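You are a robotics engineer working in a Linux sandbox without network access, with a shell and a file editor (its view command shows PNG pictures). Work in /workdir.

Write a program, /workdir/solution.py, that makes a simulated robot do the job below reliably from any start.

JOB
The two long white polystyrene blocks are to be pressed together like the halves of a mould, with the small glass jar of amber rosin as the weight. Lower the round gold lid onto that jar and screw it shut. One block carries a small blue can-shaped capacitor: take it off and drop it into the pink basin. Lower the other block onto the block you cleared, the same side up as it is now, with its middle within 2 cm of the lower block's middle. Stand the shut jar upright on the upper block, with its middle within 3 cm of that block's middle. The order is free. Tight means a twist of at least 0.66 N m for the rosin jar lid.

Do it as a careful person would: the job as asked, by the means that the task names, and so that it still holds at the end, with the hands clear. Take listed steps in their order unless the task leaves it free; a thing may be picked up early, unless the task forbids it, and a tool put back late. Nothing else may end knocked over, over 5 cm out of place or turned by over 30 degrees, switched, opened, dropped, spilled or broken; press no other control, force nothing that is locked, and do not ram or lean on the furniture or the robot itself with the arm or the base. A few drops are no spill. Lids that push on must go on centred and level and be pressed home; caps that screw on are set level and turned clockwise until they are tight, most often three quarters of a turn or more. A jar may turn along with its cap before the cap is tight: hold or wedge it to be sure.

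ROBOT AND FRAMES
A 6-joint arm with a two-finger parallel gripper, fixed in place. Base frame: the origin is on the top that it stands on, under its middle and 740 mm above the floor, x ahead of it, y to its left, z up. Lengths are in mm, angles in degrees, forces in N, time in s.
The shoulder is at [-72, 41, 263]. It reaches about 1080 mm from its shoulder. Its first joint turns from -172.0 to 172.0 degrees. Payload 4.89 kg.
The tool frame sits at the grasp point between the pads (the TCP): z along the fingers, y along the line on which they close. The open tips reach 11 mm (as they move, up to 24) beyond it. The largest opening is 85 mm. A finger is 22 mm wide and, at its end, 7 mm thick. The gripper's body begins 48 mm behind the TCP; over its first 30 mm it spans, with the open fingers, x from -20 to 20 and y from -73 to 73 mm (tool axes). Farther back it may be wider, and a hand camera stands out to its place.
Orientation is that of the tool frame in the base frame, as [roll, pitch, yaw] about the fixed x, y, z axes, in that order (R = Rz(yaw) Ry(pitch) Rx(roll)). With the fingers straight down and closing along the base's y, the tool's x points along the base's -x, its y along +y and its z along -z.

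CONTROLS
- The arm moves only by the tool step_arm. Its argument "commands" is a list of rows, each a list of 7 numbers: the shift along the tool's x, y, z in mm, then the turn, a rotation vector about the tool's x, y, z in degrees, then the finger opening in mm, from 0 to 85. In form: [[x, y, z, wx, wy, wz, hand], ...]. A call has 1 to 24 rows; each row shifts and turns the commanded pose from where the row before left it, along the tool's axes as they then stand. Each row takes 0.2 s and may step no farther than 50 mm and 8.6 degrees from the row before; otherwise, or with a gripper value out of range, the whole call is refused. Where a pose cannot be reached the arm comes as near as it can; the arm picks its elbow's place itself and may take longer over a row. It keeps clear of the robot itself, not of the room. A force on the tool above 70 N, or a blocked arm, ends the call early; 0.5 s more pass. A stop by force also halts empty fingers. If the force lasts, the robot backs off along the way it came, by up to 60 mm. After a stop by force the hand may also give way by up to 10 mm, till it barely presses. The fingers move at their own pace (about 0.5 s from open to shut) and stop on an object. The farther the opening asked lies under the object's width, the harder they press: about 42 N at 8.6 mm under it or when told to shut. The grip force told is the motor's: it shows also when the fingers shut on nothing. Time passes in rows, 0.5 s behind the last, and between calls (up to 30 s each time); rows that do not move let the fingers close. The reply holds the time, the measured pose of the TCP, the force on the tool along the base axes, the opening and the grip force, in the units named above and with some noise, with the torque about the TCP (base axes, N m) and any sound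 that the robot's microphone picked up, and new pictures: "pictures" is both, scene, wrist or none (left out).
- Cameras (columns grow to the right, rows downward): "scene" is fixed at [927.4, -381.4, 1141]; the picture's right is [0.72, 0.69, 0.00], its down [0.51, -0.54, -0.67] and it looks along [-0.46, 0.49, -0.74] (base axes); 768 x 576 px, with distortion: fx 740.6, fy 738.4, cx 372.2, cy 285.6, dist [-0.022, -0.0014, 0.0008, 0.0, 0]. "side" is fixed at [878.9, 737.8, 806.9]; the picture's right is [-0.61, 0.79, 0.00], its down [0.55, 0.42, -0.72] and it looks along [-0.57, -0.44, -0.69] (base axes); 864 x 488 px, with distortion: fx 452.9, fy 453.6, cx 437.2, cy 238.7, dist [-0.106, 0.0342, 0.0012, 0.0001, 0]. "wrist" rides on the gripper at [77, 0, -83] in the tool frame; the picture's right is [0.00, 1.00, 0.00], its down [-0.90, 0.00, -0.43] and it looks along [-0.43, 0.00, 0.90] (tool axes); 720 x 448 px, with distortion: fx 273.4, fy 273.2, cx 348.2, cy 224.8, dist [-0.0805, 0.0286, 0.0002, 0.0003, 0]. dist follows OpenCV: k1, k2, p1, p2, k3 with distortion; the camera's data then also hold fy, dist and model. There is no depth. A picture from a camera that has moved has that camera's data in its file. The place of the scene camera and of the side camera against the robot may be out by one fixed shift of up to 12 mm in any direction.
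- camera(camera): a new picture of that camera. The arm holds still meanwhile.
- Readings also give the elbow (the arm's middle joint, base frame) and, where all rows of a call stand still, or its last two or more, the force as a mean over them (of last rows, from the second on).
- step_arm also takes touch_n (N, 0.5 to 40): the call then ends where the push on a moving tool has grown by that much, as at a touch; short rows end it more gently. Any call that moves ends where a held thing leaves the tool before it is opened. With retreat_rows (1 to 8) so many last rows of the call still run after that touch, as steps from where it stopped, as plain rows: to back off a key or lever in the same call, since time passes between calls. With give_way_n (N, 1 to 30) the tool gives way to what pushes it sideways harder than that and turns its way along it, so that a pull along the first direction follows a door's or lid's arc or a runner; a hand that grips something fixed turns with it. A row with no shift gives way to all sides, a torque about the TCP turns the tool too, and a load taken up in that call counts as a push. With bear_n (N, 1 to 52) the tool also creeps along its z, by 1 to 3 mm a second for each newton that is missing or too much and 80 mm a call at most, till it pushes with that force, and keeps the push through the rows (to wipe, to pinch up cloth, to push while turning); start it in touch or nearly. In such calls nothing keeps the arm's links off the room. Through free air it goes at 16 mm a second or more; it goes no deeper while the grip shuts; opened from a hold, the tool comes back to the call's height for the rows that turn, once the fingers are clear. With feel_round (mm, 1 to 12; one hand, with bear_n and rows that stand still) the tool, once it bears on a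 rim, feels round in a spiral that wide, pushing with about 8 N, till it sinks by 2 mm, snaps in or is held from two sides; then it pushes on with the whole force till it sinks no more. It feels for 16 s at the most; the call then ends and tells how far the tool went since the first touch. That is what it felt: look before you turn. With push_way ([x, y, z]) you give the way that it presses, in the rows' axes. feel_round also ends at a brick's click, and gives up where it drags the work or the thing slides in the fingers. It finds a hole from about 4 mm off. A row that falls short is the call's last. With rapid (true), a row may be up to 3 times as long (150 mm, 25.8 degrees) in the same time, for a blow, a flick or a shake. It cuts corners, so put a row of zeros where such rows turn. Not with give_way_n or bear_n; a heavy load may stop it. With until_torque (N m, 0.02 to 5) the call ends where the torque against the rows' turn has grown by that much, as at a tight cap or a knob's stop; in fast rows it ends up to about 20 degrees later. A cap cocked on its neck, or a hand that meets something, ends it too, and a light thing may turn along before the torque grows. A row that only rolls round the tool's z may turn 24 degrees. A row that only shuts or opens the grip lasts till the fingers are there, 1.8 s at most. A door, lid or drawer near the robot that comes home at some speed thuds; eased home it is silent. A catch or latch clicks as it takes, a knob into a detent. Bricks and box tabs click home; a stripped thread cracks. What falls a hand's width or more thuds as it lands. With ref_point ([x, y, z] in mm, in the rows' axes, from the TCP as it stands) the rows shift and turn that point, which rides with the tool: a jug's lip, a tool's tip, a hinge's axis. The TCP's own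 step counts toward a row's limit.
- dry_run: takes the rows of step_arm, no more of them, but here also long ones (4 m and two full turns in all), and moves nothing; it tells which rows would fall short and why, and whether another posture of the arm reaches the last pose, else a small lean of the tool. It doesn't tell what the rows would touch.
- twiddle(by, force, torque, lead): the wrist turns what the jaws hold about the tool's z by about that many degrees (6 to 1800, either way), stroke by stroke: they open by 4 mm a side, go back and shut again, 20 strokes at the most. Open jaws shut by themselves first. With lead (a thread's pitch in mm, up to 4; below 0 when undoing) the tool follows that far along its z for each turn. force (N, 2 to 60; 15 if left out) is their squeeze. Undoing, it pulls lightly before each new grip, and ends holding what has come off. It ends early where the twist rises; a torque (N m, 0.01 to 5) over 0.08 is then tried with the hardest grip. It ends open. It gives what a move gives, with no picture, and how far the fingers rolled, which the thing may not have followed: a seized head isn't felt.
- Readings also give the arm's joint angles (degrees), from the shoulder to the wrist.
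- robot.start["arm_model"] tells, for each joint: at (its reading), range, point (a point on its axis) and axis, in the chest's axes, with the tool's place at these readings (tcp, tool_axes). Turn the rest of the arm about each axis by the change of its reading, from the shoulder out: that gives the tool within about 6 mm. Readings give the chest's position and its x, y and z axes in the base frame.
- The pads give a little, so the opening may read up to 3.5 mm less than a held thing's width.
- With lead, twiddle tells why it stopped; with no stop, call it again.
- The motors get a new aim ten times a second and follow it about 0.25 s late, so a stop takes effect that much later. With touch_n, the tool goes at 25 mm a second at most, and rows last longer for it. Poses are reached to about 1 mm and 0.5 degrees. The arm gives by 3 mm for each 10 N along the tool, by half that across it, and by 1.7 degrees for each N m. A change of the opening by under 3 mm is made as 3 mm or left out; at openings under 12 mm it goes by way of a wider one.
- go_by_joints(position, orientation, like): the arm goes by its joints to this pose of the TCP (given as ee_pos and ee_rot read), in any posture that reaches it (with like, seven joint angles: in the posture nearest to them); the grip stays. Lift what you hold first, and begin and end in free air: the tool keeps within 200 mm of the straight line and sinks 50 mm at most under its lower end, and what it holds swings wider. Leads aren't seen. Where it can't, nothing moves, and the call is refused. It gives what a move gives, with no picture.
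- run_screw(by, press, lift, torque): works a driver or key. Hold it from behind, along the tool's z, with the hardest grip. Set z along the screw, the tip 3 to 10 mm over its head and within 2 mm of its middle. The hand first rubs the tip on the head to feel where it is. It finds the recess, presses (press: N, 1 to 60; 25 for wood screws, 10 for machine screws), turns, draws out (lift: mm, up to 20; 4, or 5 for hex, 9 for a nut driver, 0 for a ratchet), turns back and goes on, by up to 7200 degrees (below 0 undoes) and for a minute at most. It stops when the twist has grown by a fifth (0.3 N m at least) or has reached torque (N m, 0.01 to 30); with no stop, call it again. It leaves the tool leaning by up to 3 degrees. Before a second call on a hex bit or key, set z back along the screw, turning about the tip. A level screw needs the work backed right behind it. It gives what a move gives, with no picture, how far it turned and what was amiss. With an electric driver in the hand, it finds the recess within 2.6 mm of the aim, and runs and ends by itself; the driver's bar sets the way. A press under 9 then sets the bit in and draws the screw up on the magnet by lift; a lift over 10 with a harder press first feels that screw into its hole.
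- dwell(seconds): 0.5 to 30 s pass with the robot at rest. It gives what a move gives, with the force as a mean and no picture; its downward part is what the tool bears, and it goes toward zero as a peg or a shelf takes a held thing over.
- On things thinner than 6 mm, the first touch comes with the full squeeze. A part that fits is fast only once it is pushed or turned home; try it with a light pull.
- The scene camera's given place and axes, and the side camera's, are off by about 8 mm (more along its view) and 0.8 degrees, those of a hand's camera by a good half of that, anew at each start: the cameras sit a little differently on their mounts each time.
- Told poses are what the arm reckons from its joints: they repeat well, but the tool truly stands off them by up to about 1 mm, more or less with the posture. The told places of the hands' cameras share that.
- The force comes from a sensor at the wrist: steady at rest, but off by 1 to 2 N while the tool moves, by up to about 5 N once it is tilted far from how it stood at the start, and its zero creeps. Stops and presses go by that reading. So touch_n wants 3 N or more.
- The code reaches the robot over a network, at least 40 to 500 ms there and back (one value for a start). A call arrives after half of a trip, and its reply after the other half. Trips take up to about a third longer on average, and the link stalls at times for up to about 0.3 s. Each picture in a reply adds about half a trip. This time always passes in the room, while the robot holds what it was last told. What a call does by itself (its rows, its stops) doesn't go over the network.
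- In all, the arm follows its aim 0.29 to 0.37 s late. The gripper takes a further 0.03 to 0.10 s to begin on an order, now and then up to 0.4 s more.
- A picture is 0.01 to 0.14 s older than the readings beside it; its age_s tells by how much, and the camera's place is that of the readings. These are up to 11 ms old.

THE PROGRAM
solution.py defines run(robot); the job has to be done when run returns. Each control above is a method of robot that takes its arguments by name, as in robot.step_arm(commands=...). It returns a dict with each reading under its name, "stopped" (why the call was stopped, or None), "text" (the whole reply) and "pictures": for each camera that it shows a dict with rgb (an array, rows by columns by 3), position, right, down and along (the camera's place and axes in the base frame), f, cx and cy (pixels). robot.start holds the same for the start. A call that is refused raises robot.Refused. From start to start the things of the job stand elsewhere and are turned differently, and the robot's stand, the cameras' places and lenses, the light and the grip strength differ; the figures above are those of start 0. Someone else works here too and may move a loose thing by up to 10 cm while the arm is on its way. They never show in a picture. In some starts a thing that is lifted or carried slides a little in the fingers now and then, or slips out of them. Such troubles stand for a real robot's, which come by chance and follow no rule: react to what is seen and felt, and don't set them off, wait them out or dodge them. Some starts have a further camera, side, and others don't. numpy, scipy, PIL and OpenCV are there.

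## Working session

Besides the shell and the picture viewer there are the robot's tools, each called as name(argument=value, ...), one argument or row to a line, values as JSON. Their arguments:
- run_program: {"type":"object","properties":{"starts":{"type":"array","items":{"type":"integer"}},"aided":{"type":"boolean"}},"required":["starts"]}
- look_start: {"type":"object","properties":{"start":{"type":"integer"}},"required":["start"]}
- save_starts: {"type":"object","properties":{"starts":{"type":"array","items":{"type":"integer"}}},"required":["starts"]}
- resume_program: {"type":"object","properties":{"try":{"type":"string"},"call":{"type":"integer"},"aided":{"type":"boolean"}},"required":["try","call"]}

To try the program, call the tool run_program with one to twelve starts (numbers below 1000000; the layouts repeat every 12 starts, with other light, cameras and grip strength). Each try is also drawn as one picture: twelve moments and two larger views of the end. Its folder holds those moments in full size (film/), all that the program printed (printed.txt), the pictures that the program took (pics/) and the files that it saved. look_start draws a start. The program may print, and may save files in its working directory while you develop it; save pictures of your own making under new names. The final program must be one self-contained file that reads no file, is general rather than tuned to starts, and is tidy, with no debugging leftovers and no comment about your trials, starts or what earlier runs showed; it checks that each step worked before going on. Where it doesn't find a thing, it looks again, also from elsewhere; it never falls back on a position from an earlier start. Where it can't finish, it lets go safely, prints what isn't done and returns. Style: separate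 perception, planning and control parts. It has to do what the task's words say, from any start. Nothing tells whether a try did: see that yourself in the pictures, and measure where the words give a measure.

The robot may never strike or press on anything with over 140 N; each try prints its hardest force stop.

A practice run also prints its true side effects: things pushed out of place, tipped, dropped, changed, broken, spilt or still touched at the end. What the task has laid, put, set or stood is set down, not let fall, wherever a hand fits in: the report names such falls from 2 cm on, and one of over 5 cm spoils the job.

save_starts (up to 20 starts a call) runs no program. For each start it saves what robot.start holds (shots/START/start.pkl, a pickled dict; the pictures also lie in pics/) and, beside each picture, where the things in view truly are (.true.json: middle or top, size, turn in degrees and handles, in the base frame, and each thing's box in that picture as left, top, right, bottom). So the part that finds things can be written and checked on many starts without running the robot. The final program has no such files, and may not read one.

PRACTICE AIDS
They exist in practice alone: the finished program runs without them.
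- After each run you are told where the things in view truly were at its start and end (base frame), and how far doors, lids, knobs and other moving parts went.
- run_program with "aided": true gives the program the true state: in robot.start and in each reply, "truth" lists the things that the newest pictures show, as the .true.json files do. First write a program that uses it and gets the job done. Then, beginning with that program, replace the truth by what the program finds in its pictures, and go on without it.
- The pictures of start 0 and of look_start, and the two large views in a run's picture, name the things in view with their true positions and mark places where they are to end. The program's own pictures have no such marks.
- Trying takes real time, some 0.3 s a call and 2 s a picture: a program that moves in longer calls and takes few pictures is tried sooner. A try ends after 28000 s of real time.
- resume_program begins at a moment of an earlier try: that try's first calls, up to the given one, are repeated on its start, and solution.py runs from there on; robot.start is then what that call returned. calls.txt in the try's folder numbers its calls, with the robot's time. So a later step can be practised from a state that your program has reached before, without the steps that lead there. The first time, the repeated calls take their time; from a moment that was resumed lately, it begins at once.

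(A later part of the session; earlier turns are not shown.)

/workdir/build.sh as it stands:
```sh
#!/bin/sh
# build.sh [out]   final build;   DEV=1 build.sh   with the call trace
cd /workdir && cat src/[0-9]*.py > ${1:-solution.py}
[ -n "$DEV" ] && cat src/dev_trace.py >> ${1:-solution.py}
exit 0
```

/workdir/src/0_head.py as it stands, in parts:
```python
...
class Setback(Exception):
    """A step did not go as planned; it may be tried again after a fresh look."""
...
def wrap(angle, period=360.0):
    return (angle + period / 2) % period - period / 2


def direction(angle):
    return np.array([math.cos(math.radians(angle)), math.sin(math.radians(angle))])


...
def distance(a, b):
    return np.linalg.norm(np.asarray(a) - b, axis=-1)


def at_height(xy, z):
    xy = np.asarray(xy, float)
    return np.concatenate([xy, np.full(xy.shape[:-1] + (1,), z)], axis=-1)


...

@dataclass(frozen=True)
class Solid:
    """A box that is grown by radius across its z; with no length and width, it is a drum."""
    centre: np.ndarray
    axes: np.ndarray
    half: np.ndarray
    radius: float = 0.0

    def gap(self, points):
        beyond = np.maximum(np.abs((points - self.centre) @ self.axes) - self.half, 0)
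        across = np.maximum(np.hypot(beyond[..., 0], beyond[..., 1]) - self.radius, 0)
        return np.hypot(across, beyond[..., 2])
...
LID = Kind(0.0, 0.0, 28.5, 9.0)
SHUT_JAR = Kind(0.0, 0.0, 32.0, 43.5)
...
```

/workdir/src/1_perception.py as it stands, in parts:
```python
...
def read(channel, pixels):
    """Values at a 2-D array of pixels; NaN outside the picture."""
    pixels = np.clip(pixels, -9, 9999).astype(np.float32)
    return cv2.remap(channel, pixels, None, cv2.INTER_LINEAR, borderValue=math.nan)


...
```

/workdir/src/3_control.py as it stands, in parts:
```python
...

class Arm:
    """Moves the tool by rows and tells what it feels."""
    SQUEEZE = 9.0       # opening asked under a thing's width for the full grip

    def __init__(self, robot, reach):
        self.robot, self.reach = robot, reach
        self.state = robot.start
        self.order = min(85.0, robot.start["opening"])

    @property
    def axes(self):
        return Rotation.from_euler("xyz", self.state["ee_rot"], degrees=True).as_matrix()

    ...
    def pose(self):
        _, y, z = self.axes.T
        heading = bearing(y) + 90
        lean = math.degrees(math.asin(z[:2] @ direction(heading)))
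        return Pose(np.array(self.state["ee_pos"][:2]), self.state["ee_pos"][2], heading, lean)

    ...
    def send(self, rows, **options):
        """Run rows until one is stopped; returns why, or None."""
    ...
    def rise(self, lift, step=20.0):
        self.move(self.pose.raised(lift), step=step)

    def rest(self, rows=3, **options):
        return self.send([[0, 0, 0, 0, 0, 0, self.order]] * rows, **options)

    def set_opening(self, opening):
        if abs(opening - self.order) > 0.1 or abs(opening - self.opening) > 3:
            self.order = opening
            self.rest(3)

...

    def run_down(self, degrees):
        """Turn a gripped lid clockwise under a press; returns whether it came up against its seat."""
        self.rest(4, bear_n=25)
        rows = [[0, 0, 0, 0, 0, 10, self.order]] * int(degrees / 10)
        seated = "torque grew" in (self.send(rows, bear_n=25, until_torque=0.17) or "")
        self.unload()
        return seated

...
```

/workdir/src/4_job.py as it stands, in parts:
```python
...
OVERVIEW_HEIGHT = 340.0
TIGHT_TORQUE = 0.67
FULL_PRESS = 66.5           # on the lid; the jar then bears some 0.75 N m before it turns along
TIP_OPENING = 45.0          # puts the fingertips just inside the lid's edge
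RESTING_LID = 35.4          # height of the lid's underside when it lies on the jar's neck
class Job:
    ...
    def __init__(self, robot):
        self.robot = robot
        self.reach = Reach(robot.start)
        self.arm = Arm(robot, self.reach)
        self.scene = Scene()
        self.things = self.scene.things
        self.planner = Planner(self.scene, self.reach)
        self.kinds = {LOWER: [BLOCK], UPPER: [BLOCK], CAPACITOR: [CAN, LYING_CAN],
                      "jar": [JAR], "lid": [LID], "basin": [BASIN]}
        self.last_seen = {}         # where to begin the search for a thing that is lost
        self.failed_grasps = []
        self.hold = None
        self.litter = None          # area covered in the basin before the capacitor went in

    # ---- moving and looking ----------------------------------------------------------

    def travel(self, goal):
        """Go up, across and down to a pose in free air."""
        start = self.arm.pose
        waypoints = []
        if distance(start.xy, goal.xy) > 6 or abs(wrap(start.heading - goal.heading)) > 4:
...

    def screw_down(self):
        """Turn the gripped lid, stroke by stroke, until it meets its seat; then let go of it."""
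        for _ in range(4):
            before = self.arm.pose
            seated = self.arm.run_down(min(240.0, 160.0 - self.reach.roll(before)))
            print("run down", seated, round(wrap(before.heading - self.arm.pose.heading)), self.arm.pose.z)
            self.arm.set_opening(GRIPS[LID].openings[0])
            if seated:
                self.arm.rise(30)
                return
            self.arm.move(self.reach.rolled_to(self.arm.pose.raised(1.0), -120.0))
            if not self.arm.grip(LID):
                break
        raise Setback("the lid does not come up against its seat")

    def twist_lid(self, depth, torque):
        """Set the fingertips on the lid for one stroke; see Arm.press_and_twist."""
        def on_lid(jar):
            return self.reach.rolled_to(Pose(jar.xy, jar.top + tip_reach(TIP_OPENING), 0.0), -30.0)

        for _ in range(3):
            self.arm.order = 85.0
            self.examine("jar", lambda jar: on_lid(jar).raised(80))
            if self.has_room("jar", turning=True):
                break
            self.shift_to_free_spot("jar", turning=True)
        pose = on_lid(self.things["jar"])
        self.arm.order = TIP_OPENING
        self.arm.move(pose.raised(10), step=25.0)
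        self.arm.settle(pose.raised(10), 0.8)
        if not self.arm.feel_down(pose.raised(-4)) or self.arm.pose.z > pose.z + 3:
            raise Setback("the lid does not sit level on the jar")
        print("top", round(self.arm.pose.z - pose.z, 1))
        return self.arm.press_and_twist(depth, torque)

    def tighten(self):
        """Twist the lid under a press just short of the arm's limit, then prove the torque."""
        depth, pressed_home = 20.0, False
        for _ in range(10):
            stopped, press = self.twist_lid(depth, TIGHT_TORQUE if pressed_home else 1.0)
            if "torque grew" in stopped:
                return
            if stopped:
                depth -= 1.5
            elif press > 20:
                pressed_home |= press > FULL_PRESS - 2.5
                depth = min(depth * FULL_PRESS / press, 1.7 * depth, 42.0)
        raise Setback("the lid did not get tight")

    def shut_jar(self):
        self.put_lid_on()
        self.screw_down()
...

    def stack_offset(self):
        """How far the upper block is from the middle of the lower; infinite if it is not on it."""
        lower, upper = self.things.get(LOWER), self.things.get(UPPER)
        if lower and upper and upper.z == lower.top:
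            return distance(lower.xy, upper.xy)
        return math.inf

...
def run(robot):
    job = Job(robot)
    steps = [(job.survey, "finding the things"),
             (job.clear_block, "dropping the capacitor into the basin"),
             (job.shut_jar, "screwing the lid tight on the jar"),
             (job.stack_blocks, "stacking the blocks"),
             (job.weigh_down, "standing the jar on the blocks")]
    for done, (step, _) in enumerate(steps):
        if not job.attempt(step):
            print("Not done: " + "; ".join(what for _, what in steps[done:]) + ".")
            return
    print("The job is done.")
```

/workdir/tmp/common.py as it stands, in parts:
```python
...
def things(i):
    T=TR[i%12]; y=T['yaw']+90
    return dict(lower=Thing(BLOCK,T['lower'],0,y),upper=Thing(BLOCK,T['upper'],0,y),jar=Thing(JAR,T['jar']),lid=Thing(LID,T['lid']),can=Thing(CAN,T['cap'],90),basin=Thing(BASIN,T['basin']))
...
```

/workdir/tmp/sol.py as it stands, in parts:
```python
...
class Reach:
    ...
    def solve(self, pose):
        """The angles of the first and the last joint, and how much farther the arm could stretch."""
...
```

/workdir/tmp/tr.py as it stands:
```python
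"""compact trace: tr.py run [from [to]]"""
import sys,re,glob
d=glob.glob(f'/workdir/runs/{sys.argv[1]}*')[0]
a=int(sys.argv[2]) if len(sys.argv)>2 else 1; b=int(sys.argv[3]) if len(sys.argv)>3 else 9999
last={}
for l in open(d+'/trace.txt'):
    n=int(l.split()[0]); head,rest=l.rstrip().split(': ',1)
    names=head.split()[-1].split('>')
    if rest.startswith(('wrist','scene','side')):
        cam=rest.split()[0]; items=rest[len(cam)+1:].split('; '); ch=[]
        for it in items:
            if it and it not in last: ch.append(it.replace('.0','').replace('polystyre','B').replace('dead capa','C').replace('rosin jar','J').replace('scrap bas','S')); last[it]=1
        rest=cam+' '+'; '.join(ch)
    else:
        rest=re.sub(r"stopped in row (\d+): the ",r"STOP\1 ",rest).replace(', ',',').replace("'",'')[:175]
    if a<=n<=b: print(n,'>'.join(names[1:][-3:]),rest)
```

```bash
cd /workdir && python tmp/tr.py 026_start2 36 92 | grep -v "settle\|wrist $" | cut -c1-200
```

```text
36 travel>move t=70.2 n=18  p=[508.9,-295.6,194.5] r=[-179.9,-0.3,48.4] F=[0.4,0.0,-0.1] Tz=0.0 o=24.8/30.7
37 view wrist C [509, -295, 180] y61 t0; B [770, 0, 45] y180 t0
38 travel>move t=72.2 n=2  p=[476.4,-285.7,153.3] r=[-179.9,0.5,48.4] F=[0.3,-0.1,0.3] Tz=-0.01 o=24.8/30.4
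39 feel_down t=77.9 n=24 {touch_n: 4.0} p=[476.5,-285.2,53.0] r=[179.8,0.1,48.4] F=[0.4,-0.2,0.2] Tz=0.0 o=24.8/30.2
40 feel_down t=79.1 n=1 {touch_n: 4.0} p=[476.4,-285.3,51.7] r=[179.8,0.1,48.4] F=[0.4,-0.3,0.1] Tz=0.01 o=24.8/30.7
41 set_opening>rest t=80.9 n=3  p=[476.4,-285.2,51.7] r=[179.8,0.1,48.4] F=[0.2,-0.3,0.4] Tz=0.01 o=39.5/0.1
42 rise>move t=82.8 n=4  p=[475.8,-285.7,194.4] r=[-179.7,0.1,48.4] F=[0.3,-0.1,-0.4] Tz=-0.01 o=39.5/0.1
43 examine>travel>move t=84.4 n=3  p=[493.3,-313.4,300.1] r=[179.7,0.1,48.4] F=[0.1,0.0,-0.2] Tz=-0.01 o=85.0/0.0
44 look_into_basin>examine>view wrist C [476, -285, 22] y58 t0
45 examine>travel>move t=90.3 n=17  p=[923.0,101.1,214.4] r=[179.8,-0.1,177.9] F=[0.3,-0.1,-0.3] Tz=0.01 o=85.0/0.1
47 examine>travel>move t=94.1 n=10  p=[960.2,104.9,125.5] r=[-179.9,10.2,-104.9] F=[-0.4,0.3,0.9] Tz=-0.02 o=85.0/0.1
49 take>travel>move t=96.8 n=1  p=[959.8,106.9,85.0] r=[-179.9,10.2,-105.0] F=[-0.2,0.2,0.4] Tz=-0.01 o=85.0/0.1
51 shift_to_free_spot>take>feel_down t=101.4 n=17 {touch_n: 4.0} p=[960.7,105.7,35.7] r=[-179.9,10.2,-105.0] F=[-0.3,0.0,1.0] Tz=-0.01 o=85.0/0.0 STOP13 force on the tool changed b
52 move t=103.6 n=6  p=[949.6,104.5,270.4] r=[-179.9,10.2,-105.1] F=[-0.1,0.1,0.2] Tz=0.0 o=85.0/0.0
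53 examine>travel>move t=106.8 n=10  p=[923.4,101.3,210.7] r=[-179.9,-0.2,178.1] F=[0.6,-0.1,0.0] Tz=-0.01 o=85.0/0.0
54 examine_from_above>examine>view wrist J [1037, 75, 21] y-96 t0
55 examine>travel>move t=108.7 n=1  p=[925.9,66.8,210.3] r=[179.9,0.2,175.5] F=[0.1,0.1,0.0] Tz=-0.02 o=85.0/0.0
57 take>set_opening>rest t=111.0 n=3  p=[926.0,66.9,210.4] r=[-180.0,0.2,175.5] F=[0.2,0.1,0.1] Tz=-0.01 o=85.0/0.1
58 examine>travel>move t=112.9 n=4  p=[1036.6,75.3,127.2] r=[-179.8,24.6,-164.8] F=[0.0,0.0,0.3] Tz=-0.02 o=85.0/0.1
60 take>travel>move t=115.3 n=3  p=[1037.6,75.9,86.9] r=[180.0,25.3,-150.1] F=[0.2,0.0,0.6] Tz=0.0 o=85.0/0.1
61 shift_to_free_spot>take>feel_down t=119.7 n=17 {touch_n: 4.0} p=[1037.7,76.2,26.4] r=[180.0,25.3,-150.1] F=[0.0,-0.2,0.9] Tz=0.03 o=85.0/0.1
62 grip>set_opening>rest t=121.5 n=3  p=[1037.9,76.2,27.5] r=[179.8,24.9,-150.2] F=[0.2,-0.2,1.2] Tz=0.01 o=62.6/23.9
63 lower_onto>travel>move t=123.6 n=5  p=[918.2,71.3,44.3] r=[-179.7,25.1,-119.8] F=[-0.1,0.0,-0.2] Tz=-0.02 o=62.6/24.3
67 set_down>lower_onto>feel_down t=130.2 n=9 {touch_n: 5.0} p=[919.6,72.1,27.2] r=[179.9,24.9,-120.0] F=[-0.1,-0.4,1.6] Tz=-0.01 o=62.6/24.5 STOP9 force on the tool changed by
68 let_go>set_opening>rest t=132.0 n=3  p=[919.6,72.2,27.1] r=[179.8,24.9,-120.0] F=[-0.5,0.0,1.1] Tz=-0.03 o=84.3/0.0
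69 let_go>rise>move t=133.8 n=4  p=[919.1,71.8,91.6] r=[-179.9,24.4,-119.9] F=[-0.5,0.1,0.3] Tz=-0.04 o=84.3/0.0
70 examine>travel>move t=136.8 n=10  p=[918.3,72.3,211.1] r=[179.8,0.1,176.1] F=[0.5,-0.1,-0.1] Tz=0.0 o=84.3/0.0
71 examine_from_above>examine>view wrist J [919, 71, 21] y-66 t0
72 take>set_opening>rest t=139.1 n=3  p=[918.5,72.0,211.0] r=[179.8,0.2,176.2] F=[0.4,0.0,-0.3] Tz=0.0 o=84.3/0.1
73 examine>travel>move t=141.3 n=5  p=[1019.6,-50.4,118.1] r=[-179.8,20.1,164.9] F=[0.2,-0.3,0.0] Tz=0.02 o=84.3/0.0
75 take>travel>move t=143.4 n=2  p=[1020.5,-48.9,56.4] r=[179.7,19.9,164.8] F=[0.5,-0.4,0.1] Tz=0.03 o=68.2/0.0
76 take>reach_round_lid>feel_down t=147.1 n=13 {touch_n: 4.0} p=[1020.0,-48.8,19.7] r=[-179.9,20.0,164.9] F=[-0.3,-0.5,1.4] Tz=0.04 o=68.2/0.3 STOP13 force on the tool changed b
77 reach_round_lid>rise>move t=148.2 n=1  p=[1020.2,-48.6,22.6] r=[-179.8,20.1,164.9] F=[0.2,-0.2,0.0] Tz=0.03 o=68.2/0.1
78 grip>set_opening>rest t=150.7 n=3  p=[1020.2,-48.5,22.7] r=[-179.9,20.1,164.9] F=[0.1,0.0,-0.1] Tz=0.01 o=56.7/30.9
79 lower_onto>travel>move t=154.9 n=16  p=[919.0,-49.8,40.4] r=[180.0,20.1,-119.9] F=[-0.3,0.1,0.8] Tz=-0.02 o=56.7/30.0
83 set_down>lower_onto>feel_down t=161.5 n=9 {touch_n: 5.0} p=[918.4,-49.2,22.8] r=[179.8,20.5,-119.9] F=[-0.7,0.5,1.6] Tz=-0.04 o=56.7/30.4 STOP9 force on the tool changed by
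84 let_go>set_opening>rest t=163.2 n=3  p=[918.4,-49.2,22.8] r=[179.8,20.5,-120.0] F=[-0.3,0.2,1.0] Tz=-0.03 o=67.5/0.1
85 let_go>rise>move t=164.6 n=2  p=[918.3,-49.2,61.5] r=[179.8,20.5,-120.0] F=[-0.3,0.1,0.9] Tz=-0.03 o=67.9/0.0
86 take>set_opening>rest t=166.4 n=3  p=[918.3,-49.1,61.4] r=[179.8,20.5,-119.9] F=[-0.4,0.1,0.8] Tz=-0.03 o=84.7/0.1
87 examine>travel>move t=170.4 n=15  p=[918.4,-48.2,114.6] r=[179.9,0.3,134.7] F=[0.1,-0.3,-0.2] Tz=0.01 o=84.7/0.0
88 take>examine>view wrist J [918, -50, 5] y-102 t0
89 take>travel>move t=172.5 n=2  p=[917.4,-49.6,53.9] r=[-179.8,-0.1,134.8] F=[0.0,0.0,0.0] Tz=0.03 o=67.9/0.1
90 take>reach_round_lid>feel_down t=176.1 n=13 {touch_n: 4.0} p=[918.5,-48.3,17.1] r=[-179.9,0.0,135.3] F=[-0.3,-0.6,1.4] Tz=0.01 o=67.9/0.1 STOP13 force on the tool changed b
91 reach_round_lid>rise>move t=177.3 n=1  p=[918.4,-49.2,20.3] r=[-179.8,0.0,135.3] F=[0.2,0.1,0.0] Tz=0.0 o=67.9/0.0
92 grip>set_opening>rest t=179.1 n=3  p=[918.0,-49.2,20.1] r=[179.9,0.3,135.3] F=[-0.1,0.0,0.1] Tz=0.0 o=56.7/30.5
```

```bash
cd /workdir && python tmp/tr.py 026_start7 | grep -B4 -A4 "press_and_twist.*o=8" | cut -c1-200
```

```text
98 examine>travel>move t=194.3 n=7  p=[635.4,-641.9,145.1] r=[-179.8,0.2,153.0] F=[-0.2,0.3,-0.3] Tz=-0.02 o=84.8/0.0
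99 twist_lid>examine>view wrist J [634, -638, 21] y26 t0; J [634, -638, 39] y-31 t0
100 tighten>twist_lid>move t=196.5 n=3  p=[633.4,-638.7,75.3] r=[179.9,-0.3,152.9] F=[0.4,0.0,0.7] Tz=0.02 o=44.8/0.2
101 tighten>twist_lid>feel_down t=199.1 n=8 {touch_n: 4.0} p=[632.8,-639.5,65.0] r=[-180.0,-0.3,152.9] F=[-0.2,0.3,1.6] Tz=0.03 o=44.8/0.0 STOP8 force on the tool changed by
102 tighten>twist_lid>press_and_twist t=201.7 n=8 {until_torque: 0.67} p=[633.0,-637.6,35.9] r=[-180.0,-1.1,111.3] F=[2.0,-0.7,20.7] Tz=0.12 o=88.0/5.1
103 tighten>twist_lid>press_and_twist t=203.1 n=3  p=[631.2,-636.6,81.9] r=[-179.5,-1.5,111.0] F=[0.1,0.3,-0.5] Tz=0.0 o=52.4/2.2 STOP3 held thing left the tool; th
104 examine>travel>move t=205.5 n=7  p=[633.3,-639.1,145.4] r=[-180.0,-0.1,152.9] F=[0.1,0.1,-0.2] Tz=-0.02 o=85.1/0.1
105 twist_lid>examine>view wrist J [632, -637, 21] y-5 t0; J [632, -637, 39] y-62 t0
106 tighten>twist_lid>move t=207.7 n=3  p=[631.4,-637.7,75.0] r=[-180.0,-0.1,152.8] F=[0.0,0.4,0.8] Tz=0.01 o=45.2/0.0
--
116 examine>travel>move t=226.1 n=7  p=[632.4,-639.3,145.4] r=[180.0,-0.2,152.8] F=[0.1,0.2,0.1] Tz=0.0 o=84.8/0.1
117 twist_lid>examine>view wrist J [632, -637, 21] y-46 t0; J [632, -637, 39] y-104 t0
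118 tighten>twist_lid>move t=228.3 n=3  p=[631.6,-637.3,75.1] r=[-179.8,0.1,152.8] F=[0.0,0.3,0.6] Tz=0.01 o=44.8/0.0
119 tighten>twist_lid>feel_down t=230.7 n=7 {touch_n: 4.0} p=[630.9,-638.1,65.2] r=[-179.8,0.1,152.8] F=[0.3,-0.1,1.6] Tz=0.02 o=44.8/0.1 STOP7 force on the tool changed by
120 tighten>twist_lid>press_and_twist t=233.3 n=8 {until_torque: 0.67} p=[630.6,-637.1,38.0] r=[179.9,-0.8,111.6] F=[0.0,0.0,21.9] Tz=0.22 o=88.0/7.6
121 tighten>twist_lid>press_and_twist t=234.7 n=3  p=[629.5,-635.1,82.2] r=[-179.9,-1.5,111.2] F=[0.0,0.4,0.2] Tz=-0.02 o=46.4/0.1 STOP3 held thing left the tool; th
122 examine>travel>move t=237.1 n=7  p=[631.4,-637.8,145.1] r=[-179.8,-0.2,153.1] F=[0.3,-0.1,0.0] Tz=-0.03 o=84.8/0.1
123 twist_lid>examine>view wrist J [631, -635, 21] y-81 t0; J [631, -635, 39] y-139 t0
124 tighten>twist_lid>move t=239.3 n=3  p=[630.9,-635.2,75.6] r=[179.7,0.0,153.0] F=[0.0,0.4,0.6] Tz=0.0 o=44.8/0.0
```

```bash
cd /workdir
python - <<'E'
p='src/3_control.py'; s=open(p).read()
a=s.index('    def run_down(self')
s=s[:a]+'''    def run_down(self):
        """Turn the gripped lid clockwise under a light press until it comes up against its seat."""
        self.rest(3, bear_n=8)
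        self.send([[0, 0, 0, 0, 0, 3, self.order]] * 3 + [[0, 0, 0, 0, 0, 10, self.order]] * 18,
                  bear_n=17, until_torque=0.13)
        self.unload()

    def unload(self):
        """Back off until the tool no longer presses."""
        for _ in range(4):
            press = self.state["contact_force"][2]
            if press < 6:
                return
            self.send([[0, 0, -press / 5, 0, 0, 0, self.order]] * 2)

    def press_and_twist(self, depth, torque):
        """With the fingertips on a lid, press it by aiming depth mm lower, turn it and lift off.

        The press holds the jar still on the bench. It bends the arm outwards, so the rows lean
        against that; and it is brief, or the fingertips would creep apart and off the lid.
        """
        swing = self.reach.solve(self.pose)[0]
        outward, across = (self.axes.T @ at_height(direction(swing + a), 0) for a in (0, 90))
        ramp = depth / 4 * np.concatenate([[0, 0, 1] - 0.1 * outward, 0.04 * across])
        rows = [[0, 0, 0, 0, 0, 1, self.order]] + [[*ramp, self.order]] * 4
        rows += [[0, 0, 0, 0, 0, turn, self.order] for turn in (6, 14, 20, 20)]
        stopped = self.send(rows, until_torque=torque) or ""
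        stroke = Stroke(press=self.state["contact_force"][2],
                        twist=torque if "torque grew" in stopped else self.state["torque"][2],
                        whole=not stopped and self.opening < LID.width - 5,
                        too_hard="limit" in stopped)
        print("twist", round(depth, 1), torque, self.state["contact_force"], self.state["torque"], self.opening, stopped[:50])
        if self.opening > LID.width - 5:
            self.order = 85.0
        back = 4 if stopped else 4 + depth / 2
        self.send([[0, 0, -lift, 0, 0, 0, self.order] for lift in (back, back, 10)])
        self.unload()
        return stroke
'''
s=s.replace('''class Arm:
''','''@dataclass(frozen=True)
class Stroke:
    """What the wrist felt at the end of a tightening stroke."""
    press: float
    twist: float
    whole: bool         # it ran to its end with the fingertips on the lid
    too_hard: bool      # the press reached the arm's limit


class Arm:
''')
open(p,'w').write(s)

p='src/4_job.py'; s=open(p).read()
a=s.index('    def screw_down(self)'); b=s.index('    def twist_lid')
s=s[:a]+s[b:]
s=s.replace('''                self.hold = None
                self.kinds["jar"] = [SHUT_JAR]
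                self.things["jar"] = replace(jar, kind=SHUT_JAR)
                return
''','''                self.hold = None
                self.kinds["jar"] = [SHUT_JAR]
                self.things["jar"] = replace(jar, kind=SHUT_JAR)
                self.arm.run_down()
                print("run down", round(wrap(pose.heading - self.arm.pose.heading)), round(self.arm.pose.z - pose.z, 1))
                self.arm.set_opening(76.0)
                self.arm.rise(30)
                return
''')
a=s.index('    def tighten(self)'); b=s.index('    def stack_offset')
s=s[:a]+'''    def tighten(self):
        """Twist the lid under a press just short of the arm's limit, and prove the torque."""
        stretch = distance(self.things["jar"].xy, self.reach.foot) if "jar" in self.things else 0.0
        depth, pressed_home = 0.8 * FULL_PRESS * (0.09 + 0.0006 * stretch), False
        for _ in range(8):
            stroke = self.twist_lid(depth, TIGHT_TORQUE if pressed_home else 1.0)
            if stroke.too_hard:
                depth -= 1.5
            elif stroke.whole and stroke.press > 10:
                pressed_home |= stroke.press > FULL_PRESS - 2
                depth *= min(FULL_PRESS / stroke.press, 1.6)
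            if pressed_home and stroke.twist >= TIGHT_TORQUE:
                return
        raise Setback("the lid did not get tight")

'''+s[b:]
s=s.replace("TIP_OPENING = 45.0          # puts the fingertips just inside the lid's edge","TIP_OPENING = 36.0          # keeps the fingertips on the lid when the press splays them")
s=s.replace("FULL_PRESS = 66.5","FULL_PRESS = 66.0").replace("TIGHT_TORQUE = 0.67","TIGHT_TORQUE = 0.68")
s=s.replace('''             (job.shut_jar, "screwing the lid tight on the jar"),
''','''             (job.put_lid_on, "putting the lid on the jar"),
             (job.tighten, "screwing the lid tight"),
''')
open(p,'w').write(s)
E
DEV=1 ./build.sh
cat > tmp/sum.py <<'E'
"""sum.py RUN : printed output of all starts of a run, compact"""
import sys,glob
for d in sorted(glob.glob(f'/workdir/runs/{sys.argv[1]}_*'),key=lambda d:int(d.split('start')[-1])):
    print('==',d.split('/')[-1]); print(open(d+'/printed.txt').read().rstrip())
E
```

```text
(no output)
```

run_program(
  starts=[7,2,10],
  aided=true,
)

```text
start 7: the program ran to its end; ended at 666 s after 332 calls; force stops 4, the hardest at 73 N; side effects: none; picture: runs/027_start7/film.png
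truly, at the start (base frame, mm): rosin jar middle [590.0, -715.0, 21.0], turned 136.0 degrees; dead capacitor middle [544.0, -544.0, 108.0], turned 135.0 degrees; scrap basin middle [152.0, -569.0, 52.0], turned 135.0 degrees; polystyrene packing block middle [301.0, -234.0, 45.0], turned 135.0 degrees; polystyrene packing block middle [544.0, -544.0, 45.0], turned 135.0 degrees; memory stick middle [426.0, -660.0, 35.0], turned 135.0 degrees; old heat sink middle [188.0, -554.0, 13.0], turned 120.0 degrees; black wire offcut middle [165.0, -668.0, 63.0]; usb hub middle [407.0, -640.0, 9.0], turned 135.0 degrees; sponge middle [124.0, -357.0, 16.0]; hub cable middle [226.0, -674.0, 7.0]; scrap circuit board middle [152.0, -600.0, 9.0], turned 160.0 degrees
truly, at the end (base frame, mm): rosin jar middle [670.0, -615.0, 21.0], turned 116.0 degrees; dead capacitor middle [133.0, -540.0, 22.0], turned 16.0 degrees; scrap basin middle [152.0, -569.0, 52.0], turned 135.0 degrees; polystyrene packing block middle [301.0, -234.0, 45.0], turned 135.0 degrees; polystyrene packing block middle [544.0, -544.0, 45.0], turned 135.0 degrees; rosin jar lid middle [670.0, -615.0, 39.0], turned -51.0 degrees; memory stick middle [426.0, -660.0, 35.0], turned 135.0 degrees; usb hub middle [407.0, -640.0, 9.0], turned 135.0 degrees; reversing camera lead middle [523.0, -924.0, 4.0]
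truly, parts that move: up arrow key slides from 0 (shut) to 1 (open) mm: -0 at the start, -0 to -0 on the way, -0 at the end; slash key slides from 0 (shut) to 1 (open) mm: -0 at the start, -0 to -0 on the way, -0 at the end; close bracket key slides from 0 (shut) to 1 (open) mm: -0 at the start, -0 to -0 on the way, -0 at the end; enter key slides from 0 (shut) to 1 (open) mm: -0 at the start, -0 to -0 on the way, -0 at the end; equals key slides from 0 (shut) to 1 (open) mm: -0 at the start, -0 to -0 on the way, -0 at the end; lamp switch slides from 0 (shut) to 12 (open) mm: 12 at the start, 12 to 12 on the way, 12 at the end; forward arrow key slides from 0 (shut) to 1 (open) mm: -0 at the start, -0 to -0 on the way, -0 at the end; quote key slides from 0 (shut) to 1 (open) mm: -0 at the start, -0 to -0 on the way, -0 at the end
.0 [1.4, -5.0, 13.7] [-0.05, 0.01, 0.06] 77.6 
top -0.1
twist 32.0 1.0 [0.2, -0.1, 50.8] [0.01, 0.02, 0.19] 35.3 
top -0.0
twist 41.6 1.0 [1.6, 1.9, 16.0] [-0.08, 0.04, 0.15] 85.0 
top -0.1
twist 41.6 1.0 [1.1, 1.4, 21.2] [-0.03, 0.02, 0.23] 85.0 
top -0.1
twist 41.6 1.0 [3.5, 1.1, 15.9] [-0.13, -0.01, 0.15] 85.0 
top -0.1
twist 41.6 1.0 [-0.6, 1.3, 5.0] [0.04, 0.02, -0.03] 35.6 stopped in row 7: the force on the tool passed its
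top -0.1
twist 40.1 1.0 [1.0, 0.5, 12.7] [-0.12, -0.02, 0.15] 85.0 
tighten: the lid did not get tight
top -0.1
twist 32.4 1.0 [1.3, -0.4, 10.1] [-0.09, 0.06, 0.14] 79.9 
top -0.2
twist 32.4 1.0 [1.4, -0.4, 9.8] [-0.12, 0.05, 0.11] 79.9 
top -0.4
twist 32.4 1.0 [1.1, -3.0, 42.1] [-0.06, -0.01, 0.06] 56.3 
top -0.2
twist 32.4 1.0 [3.0, -2.9, 36.3] [-0.14, -0.1, 0.17] 61.2 
top -0.1
twist 32.4 1.0 [-0.1, 0.2, 48.2] [-0.03, -0.05, 0.18] 42.8 
top -0.2
twist 44.3 1.0 [3.8, -0.1, 15.9] [-0.1, -0.02, 0.13] 85.0 
top -0.2
twist 44.3 1.0 [-0.3, 0.0, 5.5] [0.02, 0.04, -0.07] 37.3 stopped in row 7: the force on the tool passed its
top -0.0
twist 42.8 1.0 [-0.5, 0.6, 5.4] [-0.05, 0.06, -0.06] 37.6 stopped in row 8: the force on the tool passed its
tighten: the lid did not get tight
top -0.2
twist 32.8 1.0 [3.1, -3.0, 37.0] [-0.03, -0.17, 0.02] 63.2 
top -0.1
twist 32.8 1.0 [2.0, -4.6, 12.8] [-0.03, 0.0, 0.03] 80.8 
top 0.1
twist 32.8 1.0 [-2.1, 2.2, 52.4] [0.11, 0.05, 0.18] 39.2 
top -0.1
twist 41.3 1.0 [0.1, -0.1, 2.9] [-0.07, 0.05, 0.0] 34.4 stopped in row 7: the force on the tool passed its
top -0.3
twist 39.8 1.0 [2.6, -0.2, 16.8] [-0.05, 0.0, 0.07] 85.0 
top -0.2
twist 39.8 1.0 [1.9, 2.2, 14.4] [-0.07, -0.02, 0.15] 85.0 
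top -0.3
twist 39.8 1.0 [2.0, 1.5, 15.3] [-0.05, -0.07, 0.16] 85.0 
top -0.1
twist 39.8 1.0 [0.9, 0.1, 15.4] [-0.01, -0.01, 0.16] 85.0 
tighten: the lid did not get tight
top -0.2
twist 32.3 1.0 [2.1, -2.0, 9.3] [0.01, 0.07, 0.04] 77.9 
top -0.2
twist 32.3 1.0 [1.6, -1.6, 9.3] [-0.02, 0.03, 0.02] 77.9 
top -0.0
twist 32.3 1.0 [1.1, -0.6, 9.8] [-0.06, 0.06, 0.04] 77.9 
top -0.4
twist 32.3 1.0 [2.0, -2.2, 9.6] [-0.04, 0.0, 0.03] 79.9 
top -0.3
twist 32.3 1.0 [3.9, -3.1, 12.9] [-0.02, 0.03, 0.04] 74.0 
top -0.0
twist 32.3 1.0 [2.6, -2.3, 42.6] [-0.02, -0.1, 0.21] 54.0 
top -0.3
twist 32.3 1.0 [2.2, -6.4, 36.3] [-0.08, -0.06, 0.09] 60.5 
top -0.3
twist 32.3 1.0 [2.1, -4.2, 12.9] [-0.06, 0.08, 0.03] 78.8 
tighten: the lid did not get tight
Not done: screwing the lid tight; stacking the blocks; standing the jar on the blocks.

start 2: the program ran to its end; ended at 583 s after 306 calls; force stops 18, the hardest at 79 N; side effects: none; picture: runs/027_start2/film.png
truly, at the start (base frame, mm): rosin jar middle [960.0, 105.0, 21.0], turned -90.0 degrees; dead capacitor middle [770.0, 0.0, 108.0], turned 180.0 degrees; scrap basin middle [510.0, -295.0, 52.0], turned 180.0 degrees; polystyrene packing block middle [419.0, 35.0, 45.0], turned -180.0 degrees; polystyrene packing block middle [770.0, 0.0, 45.0], turned -180.0 degrees; lamp switch middle [355.0, -445.0, 33.0], slid to 12.0 (shut 0.0, open 12.0); gooseneck lamp middle [430.0, -490.0, 99.0], turned 180.0 degrees; relay board middle [240.0, -270.0, 10.0], turned -180.0 degrees; sponge middle [340.0, -165.0, 16.0]; black wire offcut middle [589.0, -355.0, 63.0]; old heat sink middle [525.0, -259.0, 13.0], turned 165.0 degrees; scrap circuit board middle [532.0, -317.0, 9.0], turned -155.0 degrees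; spliced wire with shrink sleeve middle [225.0, -172.0, 3.0], turned -166.0 degrees
truly, at the end (base frame, mm): rosin jar middle [893.0, 84.0, 21.0], turned -135.0 degrees; dead capacitor middle [477.0, -284.0, 22.0], turned 61.0 degrees; scrap basin middle [510.0, -295.0, 52.0], turned 180.0 degrees; polystyrene packing block middle [419.0, 35.0, 45.0], turned -180.0 degrees; polystyrene packing block middle [770.0, 0.0, 45.0], turned 180.0 degrees; rosin jar lid middle [893.0, 84.0, 39.0], turned -107.0 degrees; memory stick middle [768.0, -165.0, 35.0], turned 180.0 degrees; usb hub middle [740.0, -165.0, 9.0], turned 180.0 degrees
truly, parts that move: lamp switch slides from 0 (shut) to 12 (open) mm: 12 at the start, 12 to 12 on the way, 12 at the end; up arrow key slides from 0 (shut) to 1 (open) mm: -0 at the start, -0 to -0 on the way, -0 at the end; slash key slides from 0 (shut) to 1 (open) mm: -0 at the start, -0 to -0 on the way, -0 at the end; close bracket key slides from 0 (shut) to 1 (open) mm: -0 at the start, -0 to -0 on the way, -0 at the end; enter key slides from 0 (shut) to 1 (open) mm: -0 at the start, -0 to -0 on the way, -0 at the end; equals key slides from 0 (shut) to 1 (open) mm: -0 at the start, -0 to -0 on the way, -0 at the end; forward arrow key slides from 0 (shut) to 1 (open) mm: -0 at the start, -0 to -0 on the way, -0 at the end; quote key slides from 0 (shut) to 1 (open) mm: -0 at the start, -0 to -0 on the way, -0 at the end
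01] 37.4 stopped in row 7: the force on the tool passed its
tighten: the lid did not get tight
top -0.2
twist 31.9 1.0 [-0.6, -0.3, 50.4] [-0.04, -0.05, 0.3] 39.9 
top -0.1
twist 41.7 1.0 [0.4, -1.4, 4.2] [-0.04, 0.03, -0.01] 33.2 stopped in row 7: the force on the tool passed its
top -0.1
twist 40.2 1.0 [0.1, -0.1, 63.4] [0.15, 0.01, 0.31] 42.7 
top -0.2
twist 41.9 1.0 [-0.2, 0.7, 3.1] [0.02, 0.05, 0.01] 30.8 stopped in row 7: the force on the tool passed its
top -0.2
twist 40.4 1.0 [1.2, -0.4, 59.7] [0.01, -0.05, 0.56] 49.3 
top -0.4
twist 44.6 1.0 [0.4, 1.2, 2.8] [-0.02, 0.03, 0.03] 38.5 stopped in row 7: the force on the tool passed its
top -0.1
twist 43.1 1.0 [0.7, 0.6, 5.6] [0.06, -0.05, 0.01] 36.0 stopped in row 7: the force on the tool passed its
top -0.2
twist 41.6 1.0 [-1.8, -0.6, 6.9] [-0.01, 0.02, -0.01] 36.4 stopped in row 7: the force on the tool passed its
tighten: the lid did not get tight
top -0.2
twist 31.6 1.0 [1.5, -1.8, 49.9] [-0.04, 0.12, 0.28] 42.3 
top 0.1
twist 41.8 1.0 [-0.6, 0.2, 5.3] [-0.06, 0.0, 0.0] 32.5 stopped in row 7: the force on the tool passed its
top 0.1
twist 40.3 1.0 [0.8, -1.6, 3.9] [-0.05, 0.09, -0.03] 33.2 stopped in row 7: the force on the tool passed its
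top -0.1
twist 38.8 1.0 [0.0, 0.3, 11.7] [-0.05, 0.04, 0.1] 85.0 
top 0.1
twist 38.8 1.0 [-0.7, -1.5, 62.2] [-0.07, 0.28, 0.59] 44.8 
top -0.1
twist 41.2 1.0 [-0.2, -0.9, 4.4] [0.02, 0.02, -0.03] 37.4 stopped in row 7: the force on the tool passed its
top -0.3
twist 39.7 1.0 [0.2, 0.5, 12.2] [-0.02, 0.01, 0.09] 85.0 
top -0.1
twist 39.7 1.0 [0.3, 0.8, 12.2] [-0.01, -0.06, 0.13] 85.0 
tighten: the lid did not get tight
top 0.2
twist 31.5 1.0 [-2.9, 0.2, 51.6] [0.1, 0.13, 0.2] 40.9 
top -0.3
twist 40.3 1.0 [1.6, -0.2, 11.6] [-0.02, -0.05, 0.07] 85.0 
top -0.2
twist 40.3 1.0 [-0.8, 0.2, 6.7] [0.08, 0.08, 0.0] 35.3 stopped in row 7: the force on the tool passed its
top -0.2
twist 38.8 1.0 [2.1, -1.1, 58.6] [0.07, -0.05, 0.66] 45.5 
top -0.2
twist 43.7 1.0 [-0.9, -0.6, 6.2] [-0.06, -0.05, 0.0] 38.1 stopped in row 7: the force on the tool passed its
top -0.1
twist 42.2 1.0 [-1.3, -0.8, 5.8] [0.02, -0.03, -0.02] 33.9 stopped in row 7: the force on the tool passed its
top -0.0
twist 40.7 1.0 [0.7, -1.2, 4.3] [-0.08, -0.07, 0.0] 35.3 stopped in row 7: the force on the tool passed its
top -0.2
twist 39.2 1.0 [2.1, 0.9, 11.6] [-0.05, -0.06, 0.06] 85.0 
tighten: the lid did not get tight
Not done: screwing the lid tight; stacking the blocks; standing the jar on the blocks.

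start 10: the program ran to its end; ended at 730 s after 337 calls; force stops 10, the hardest at 80 N; side effects: foam tipped; foam on the floor; foam was pushed out of place; foam was dropped, not set down; foam was dropped, not set down; picture: runs/027_start10/film.png
truly, at the start (base frame, mm): rosin jar middle [113.0, 644.0, 21.0], turned 175.0 degrees; dead capacitor middle [0.0, 520.0, 108.0], turned -90.0 degrees; scrap basin middle [295.0, 260.0, 52.0], turned -90.0 degrees; polystyrene packing block middle [2.0, 435.0, 45.0], turned -90.0 degrees; polystyrene packing block middle [0.0, 520.0, 45.0], turned -90.0 degrees; memory stick middle [165.0, 518.0, 35.0], turned -90.0 degrees; usb hub middle [165.0, 490.0, 9.0], turned -90.0 degrees
truly, at the end (base frame, mm): rosin jar middle [-13.0, 652.0, 21.0], turned -67.0 degrees; dead capacitor middle [285.0, 227.0, 22.0], turned 148.0 degrees; scrap basin middle [295.0, 260.0, 52.0], turned -90.0 degrees; polystyrene packing block middle [213.0, 468.0, 60.0], turned -20.0 degrees; polystyrene packing block middle [361.0, -948.0, -710.0], turned 62.0 degrees; red test lead middle [245.0, -440.0, 2.0]; black test lead middle [240.0, -421.0, 3.0]; black test probe middle [174.0, -360.0, 5.0], turned -90.0 degrees; red test probe middle [150.0, -360.0, 5.0], turned -90.0 degrees; black test lead plug middle [225.0, -302.0, 8.0], turned 90.0 degrees; red test lead plug middle [247.0, -302.0, 8.0], turned 90.0 degrees; right sprung cell contact middle [463.0, -481.0, 21.0], slid to -0.0 (shut 0.0, open 5.0); soldering iron cord middle [387.0, -365.0, 7.0]; left sprung cell contact middle [463.0, -454.0, 21.0], slid to -0.0 (shut 0.0, open 5.0); multimeter knob middle [191.0, -250.0, 36.0], turned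 to 0.0 degrees (shut 0.0, open 120.0); multimeter middle [205.0, -255.0, 14.0], turned -90.0 degrees
truly, parts that move: up arrow key slides from 0 (shut) to 1 (open) mm: -0 at the start, -0 to -0 on the way, -0 at the end; slash key slides from 0 (shut) to 1 (open) mm: -0 at the start, -0 to -0 on the way, -0 at the end; close bracket key slides from 0 (shut) to 1 (open) mm: -0 at the start, -0 to -0 on the way, -0 at the end; enter key slides from 0 (shut) to 1 (open) mm: -0 at the start, -0 to -0 on the way, -0 at the end; equals key slides from 0 (shut) to 1 (open) mm: -0 at the start, -0 to -0 on the way, -0 at the end; lamp switch slides from 0 (shut) to 12 (open) mm: 12 at the start, 12 to 12 on the way, 12 at the end; forward arrow key slides from 0 (shut) to 1 (open) mm: -0 at the start, -0 to -0 on the way, -0 at the end; quote key slides from 0 (shut) to 1 (open) mm: -0 at the start, -0 to -0 on the way, -0 at the end
 is held from two sides; the commanded pose is now the measured one
lid on [ 0.1  0.1 -0.4]
run down 108 -1.1
top -0.2
twist 25.4 1.0 [0.5, 0.7, 41.9] [0.07, 0.07, 0.18] 52.9 
top -0.1
twist 25.4 1.0 [-0.8, -2.2, 50.1] [-0.12, 0.11, 0.1] 38.4 
top -0.4
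twist 33.5 1.0 [2.6, 0.4, 5.7] [0.21, -0.18, -0.02] 36.0 stopped in row 7: the force on the tool passed its
top -0.3
twist 32.0 1.0 [-0.9, -0.7, 60.1] [0.14, 0.17, 0.62] 46.1 
top -0.3
twist 35.1 1.0 [0.1, -0.5, 5.5] [0.1, 0.05, -0.01] 39.3 stopped in row 7: the force on the tool passed its
top -0.2
twist 33.6 1.0 [0.8, -2.2, 5.4] [0.06, 0.01, 0.01] 36.4 stopped in row 7: the force on the tool passed its
top -0.2
twist 32.1 1.0 [1.1, -0.9, 11.6] [0.04, 0.03, 0.07] 81.6 
top -0.3
twist 32.1 1.0 [0.8, 1.4, 3.2] [-0.07, 0.02, 0.03] 35.5 stopped in row 7: the force on the tool passed its
tighten: the lid did not get tight
top -0.4
twist 25.5 1.0 [0.5, -0.3, 52.8] [-0.12, 0.04, 0.17] 34.0 
top -0.2
twist 31.9 1.0 [0.9, -1.1, 60.4] [-0.13, -0.04, 0.61] 46.8 
top -0.4
twist 34.9 1.0 [2.5, -2.2, 13.1] [0.16, -0.19, 0.03] 38.8 stopped in row 7: the force on the tool passed its
top -0.3
twist 33.4 1.0 [0.1, -0.9, 5.6] [0.11, -0.04, -0.07] 39.3 stopped in row 7: the force on the tool passed its
top -0.4
twist 31.9 1.0 [0.4, 1.1, 57.8] [0.05, -0.01, 0.61] 48.8 
top -0.4
twist 36.4 1.0 [-0.5, -0.7, 6.1] [0.08, 0.04, -0.06] 38.8 stopped in row 6: the force on the tool passed its
top -0.3
twist 34.9 1.0 [-0.2, -0.6, 5.8] [-0.01, -0.03, 0.03] 38.1 stopped in row 7: the force on the tool passed its
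top -0.4
twist 33.4 1.0 [0.4, 0.4, 4.9] [-0.02, -0.04, 0.02] 36.0 stopped in row 7: the force on the tool passed its
tighten: the lid did not get tight
top -0.5
twist 25.4 1.0 [-0.9, -2.5, 52.2] [-0.1, 0.0, 0.22] 38.1 
top -0.5
twist 32.1 1.0 [2.4, 1.1, 4.7] [0.0, -0.09, 0.01] 34.0 stopped in row 7: the force on the tool passed its
top -0.5
twist 30.6 1.0 [-0.6, 0.7, 64.1] [-0.12, -0.04, 0.64] 38.1 
top -0.4
twist 31.5 0.68 [0.0, 0.7, 0.7] [-0.1, -0.01, 0.01] 41.7 stopped in row 9: the torque grew by the amount as
stack_blocks: a move was cut short (stopped in row 6: the held thing left the tool; the commanded pose is now the measured one)
stack_blocks: the lower block is nowhere to be seen
stack_blocks: the lower block is nowhere to be seen
stack_blocks: a move was cut short (stopped in row 24: the held thing left the tool; the commanded pose is now the measured one)
Not done: stacking the blocks; standing the jar on the blocks.
```

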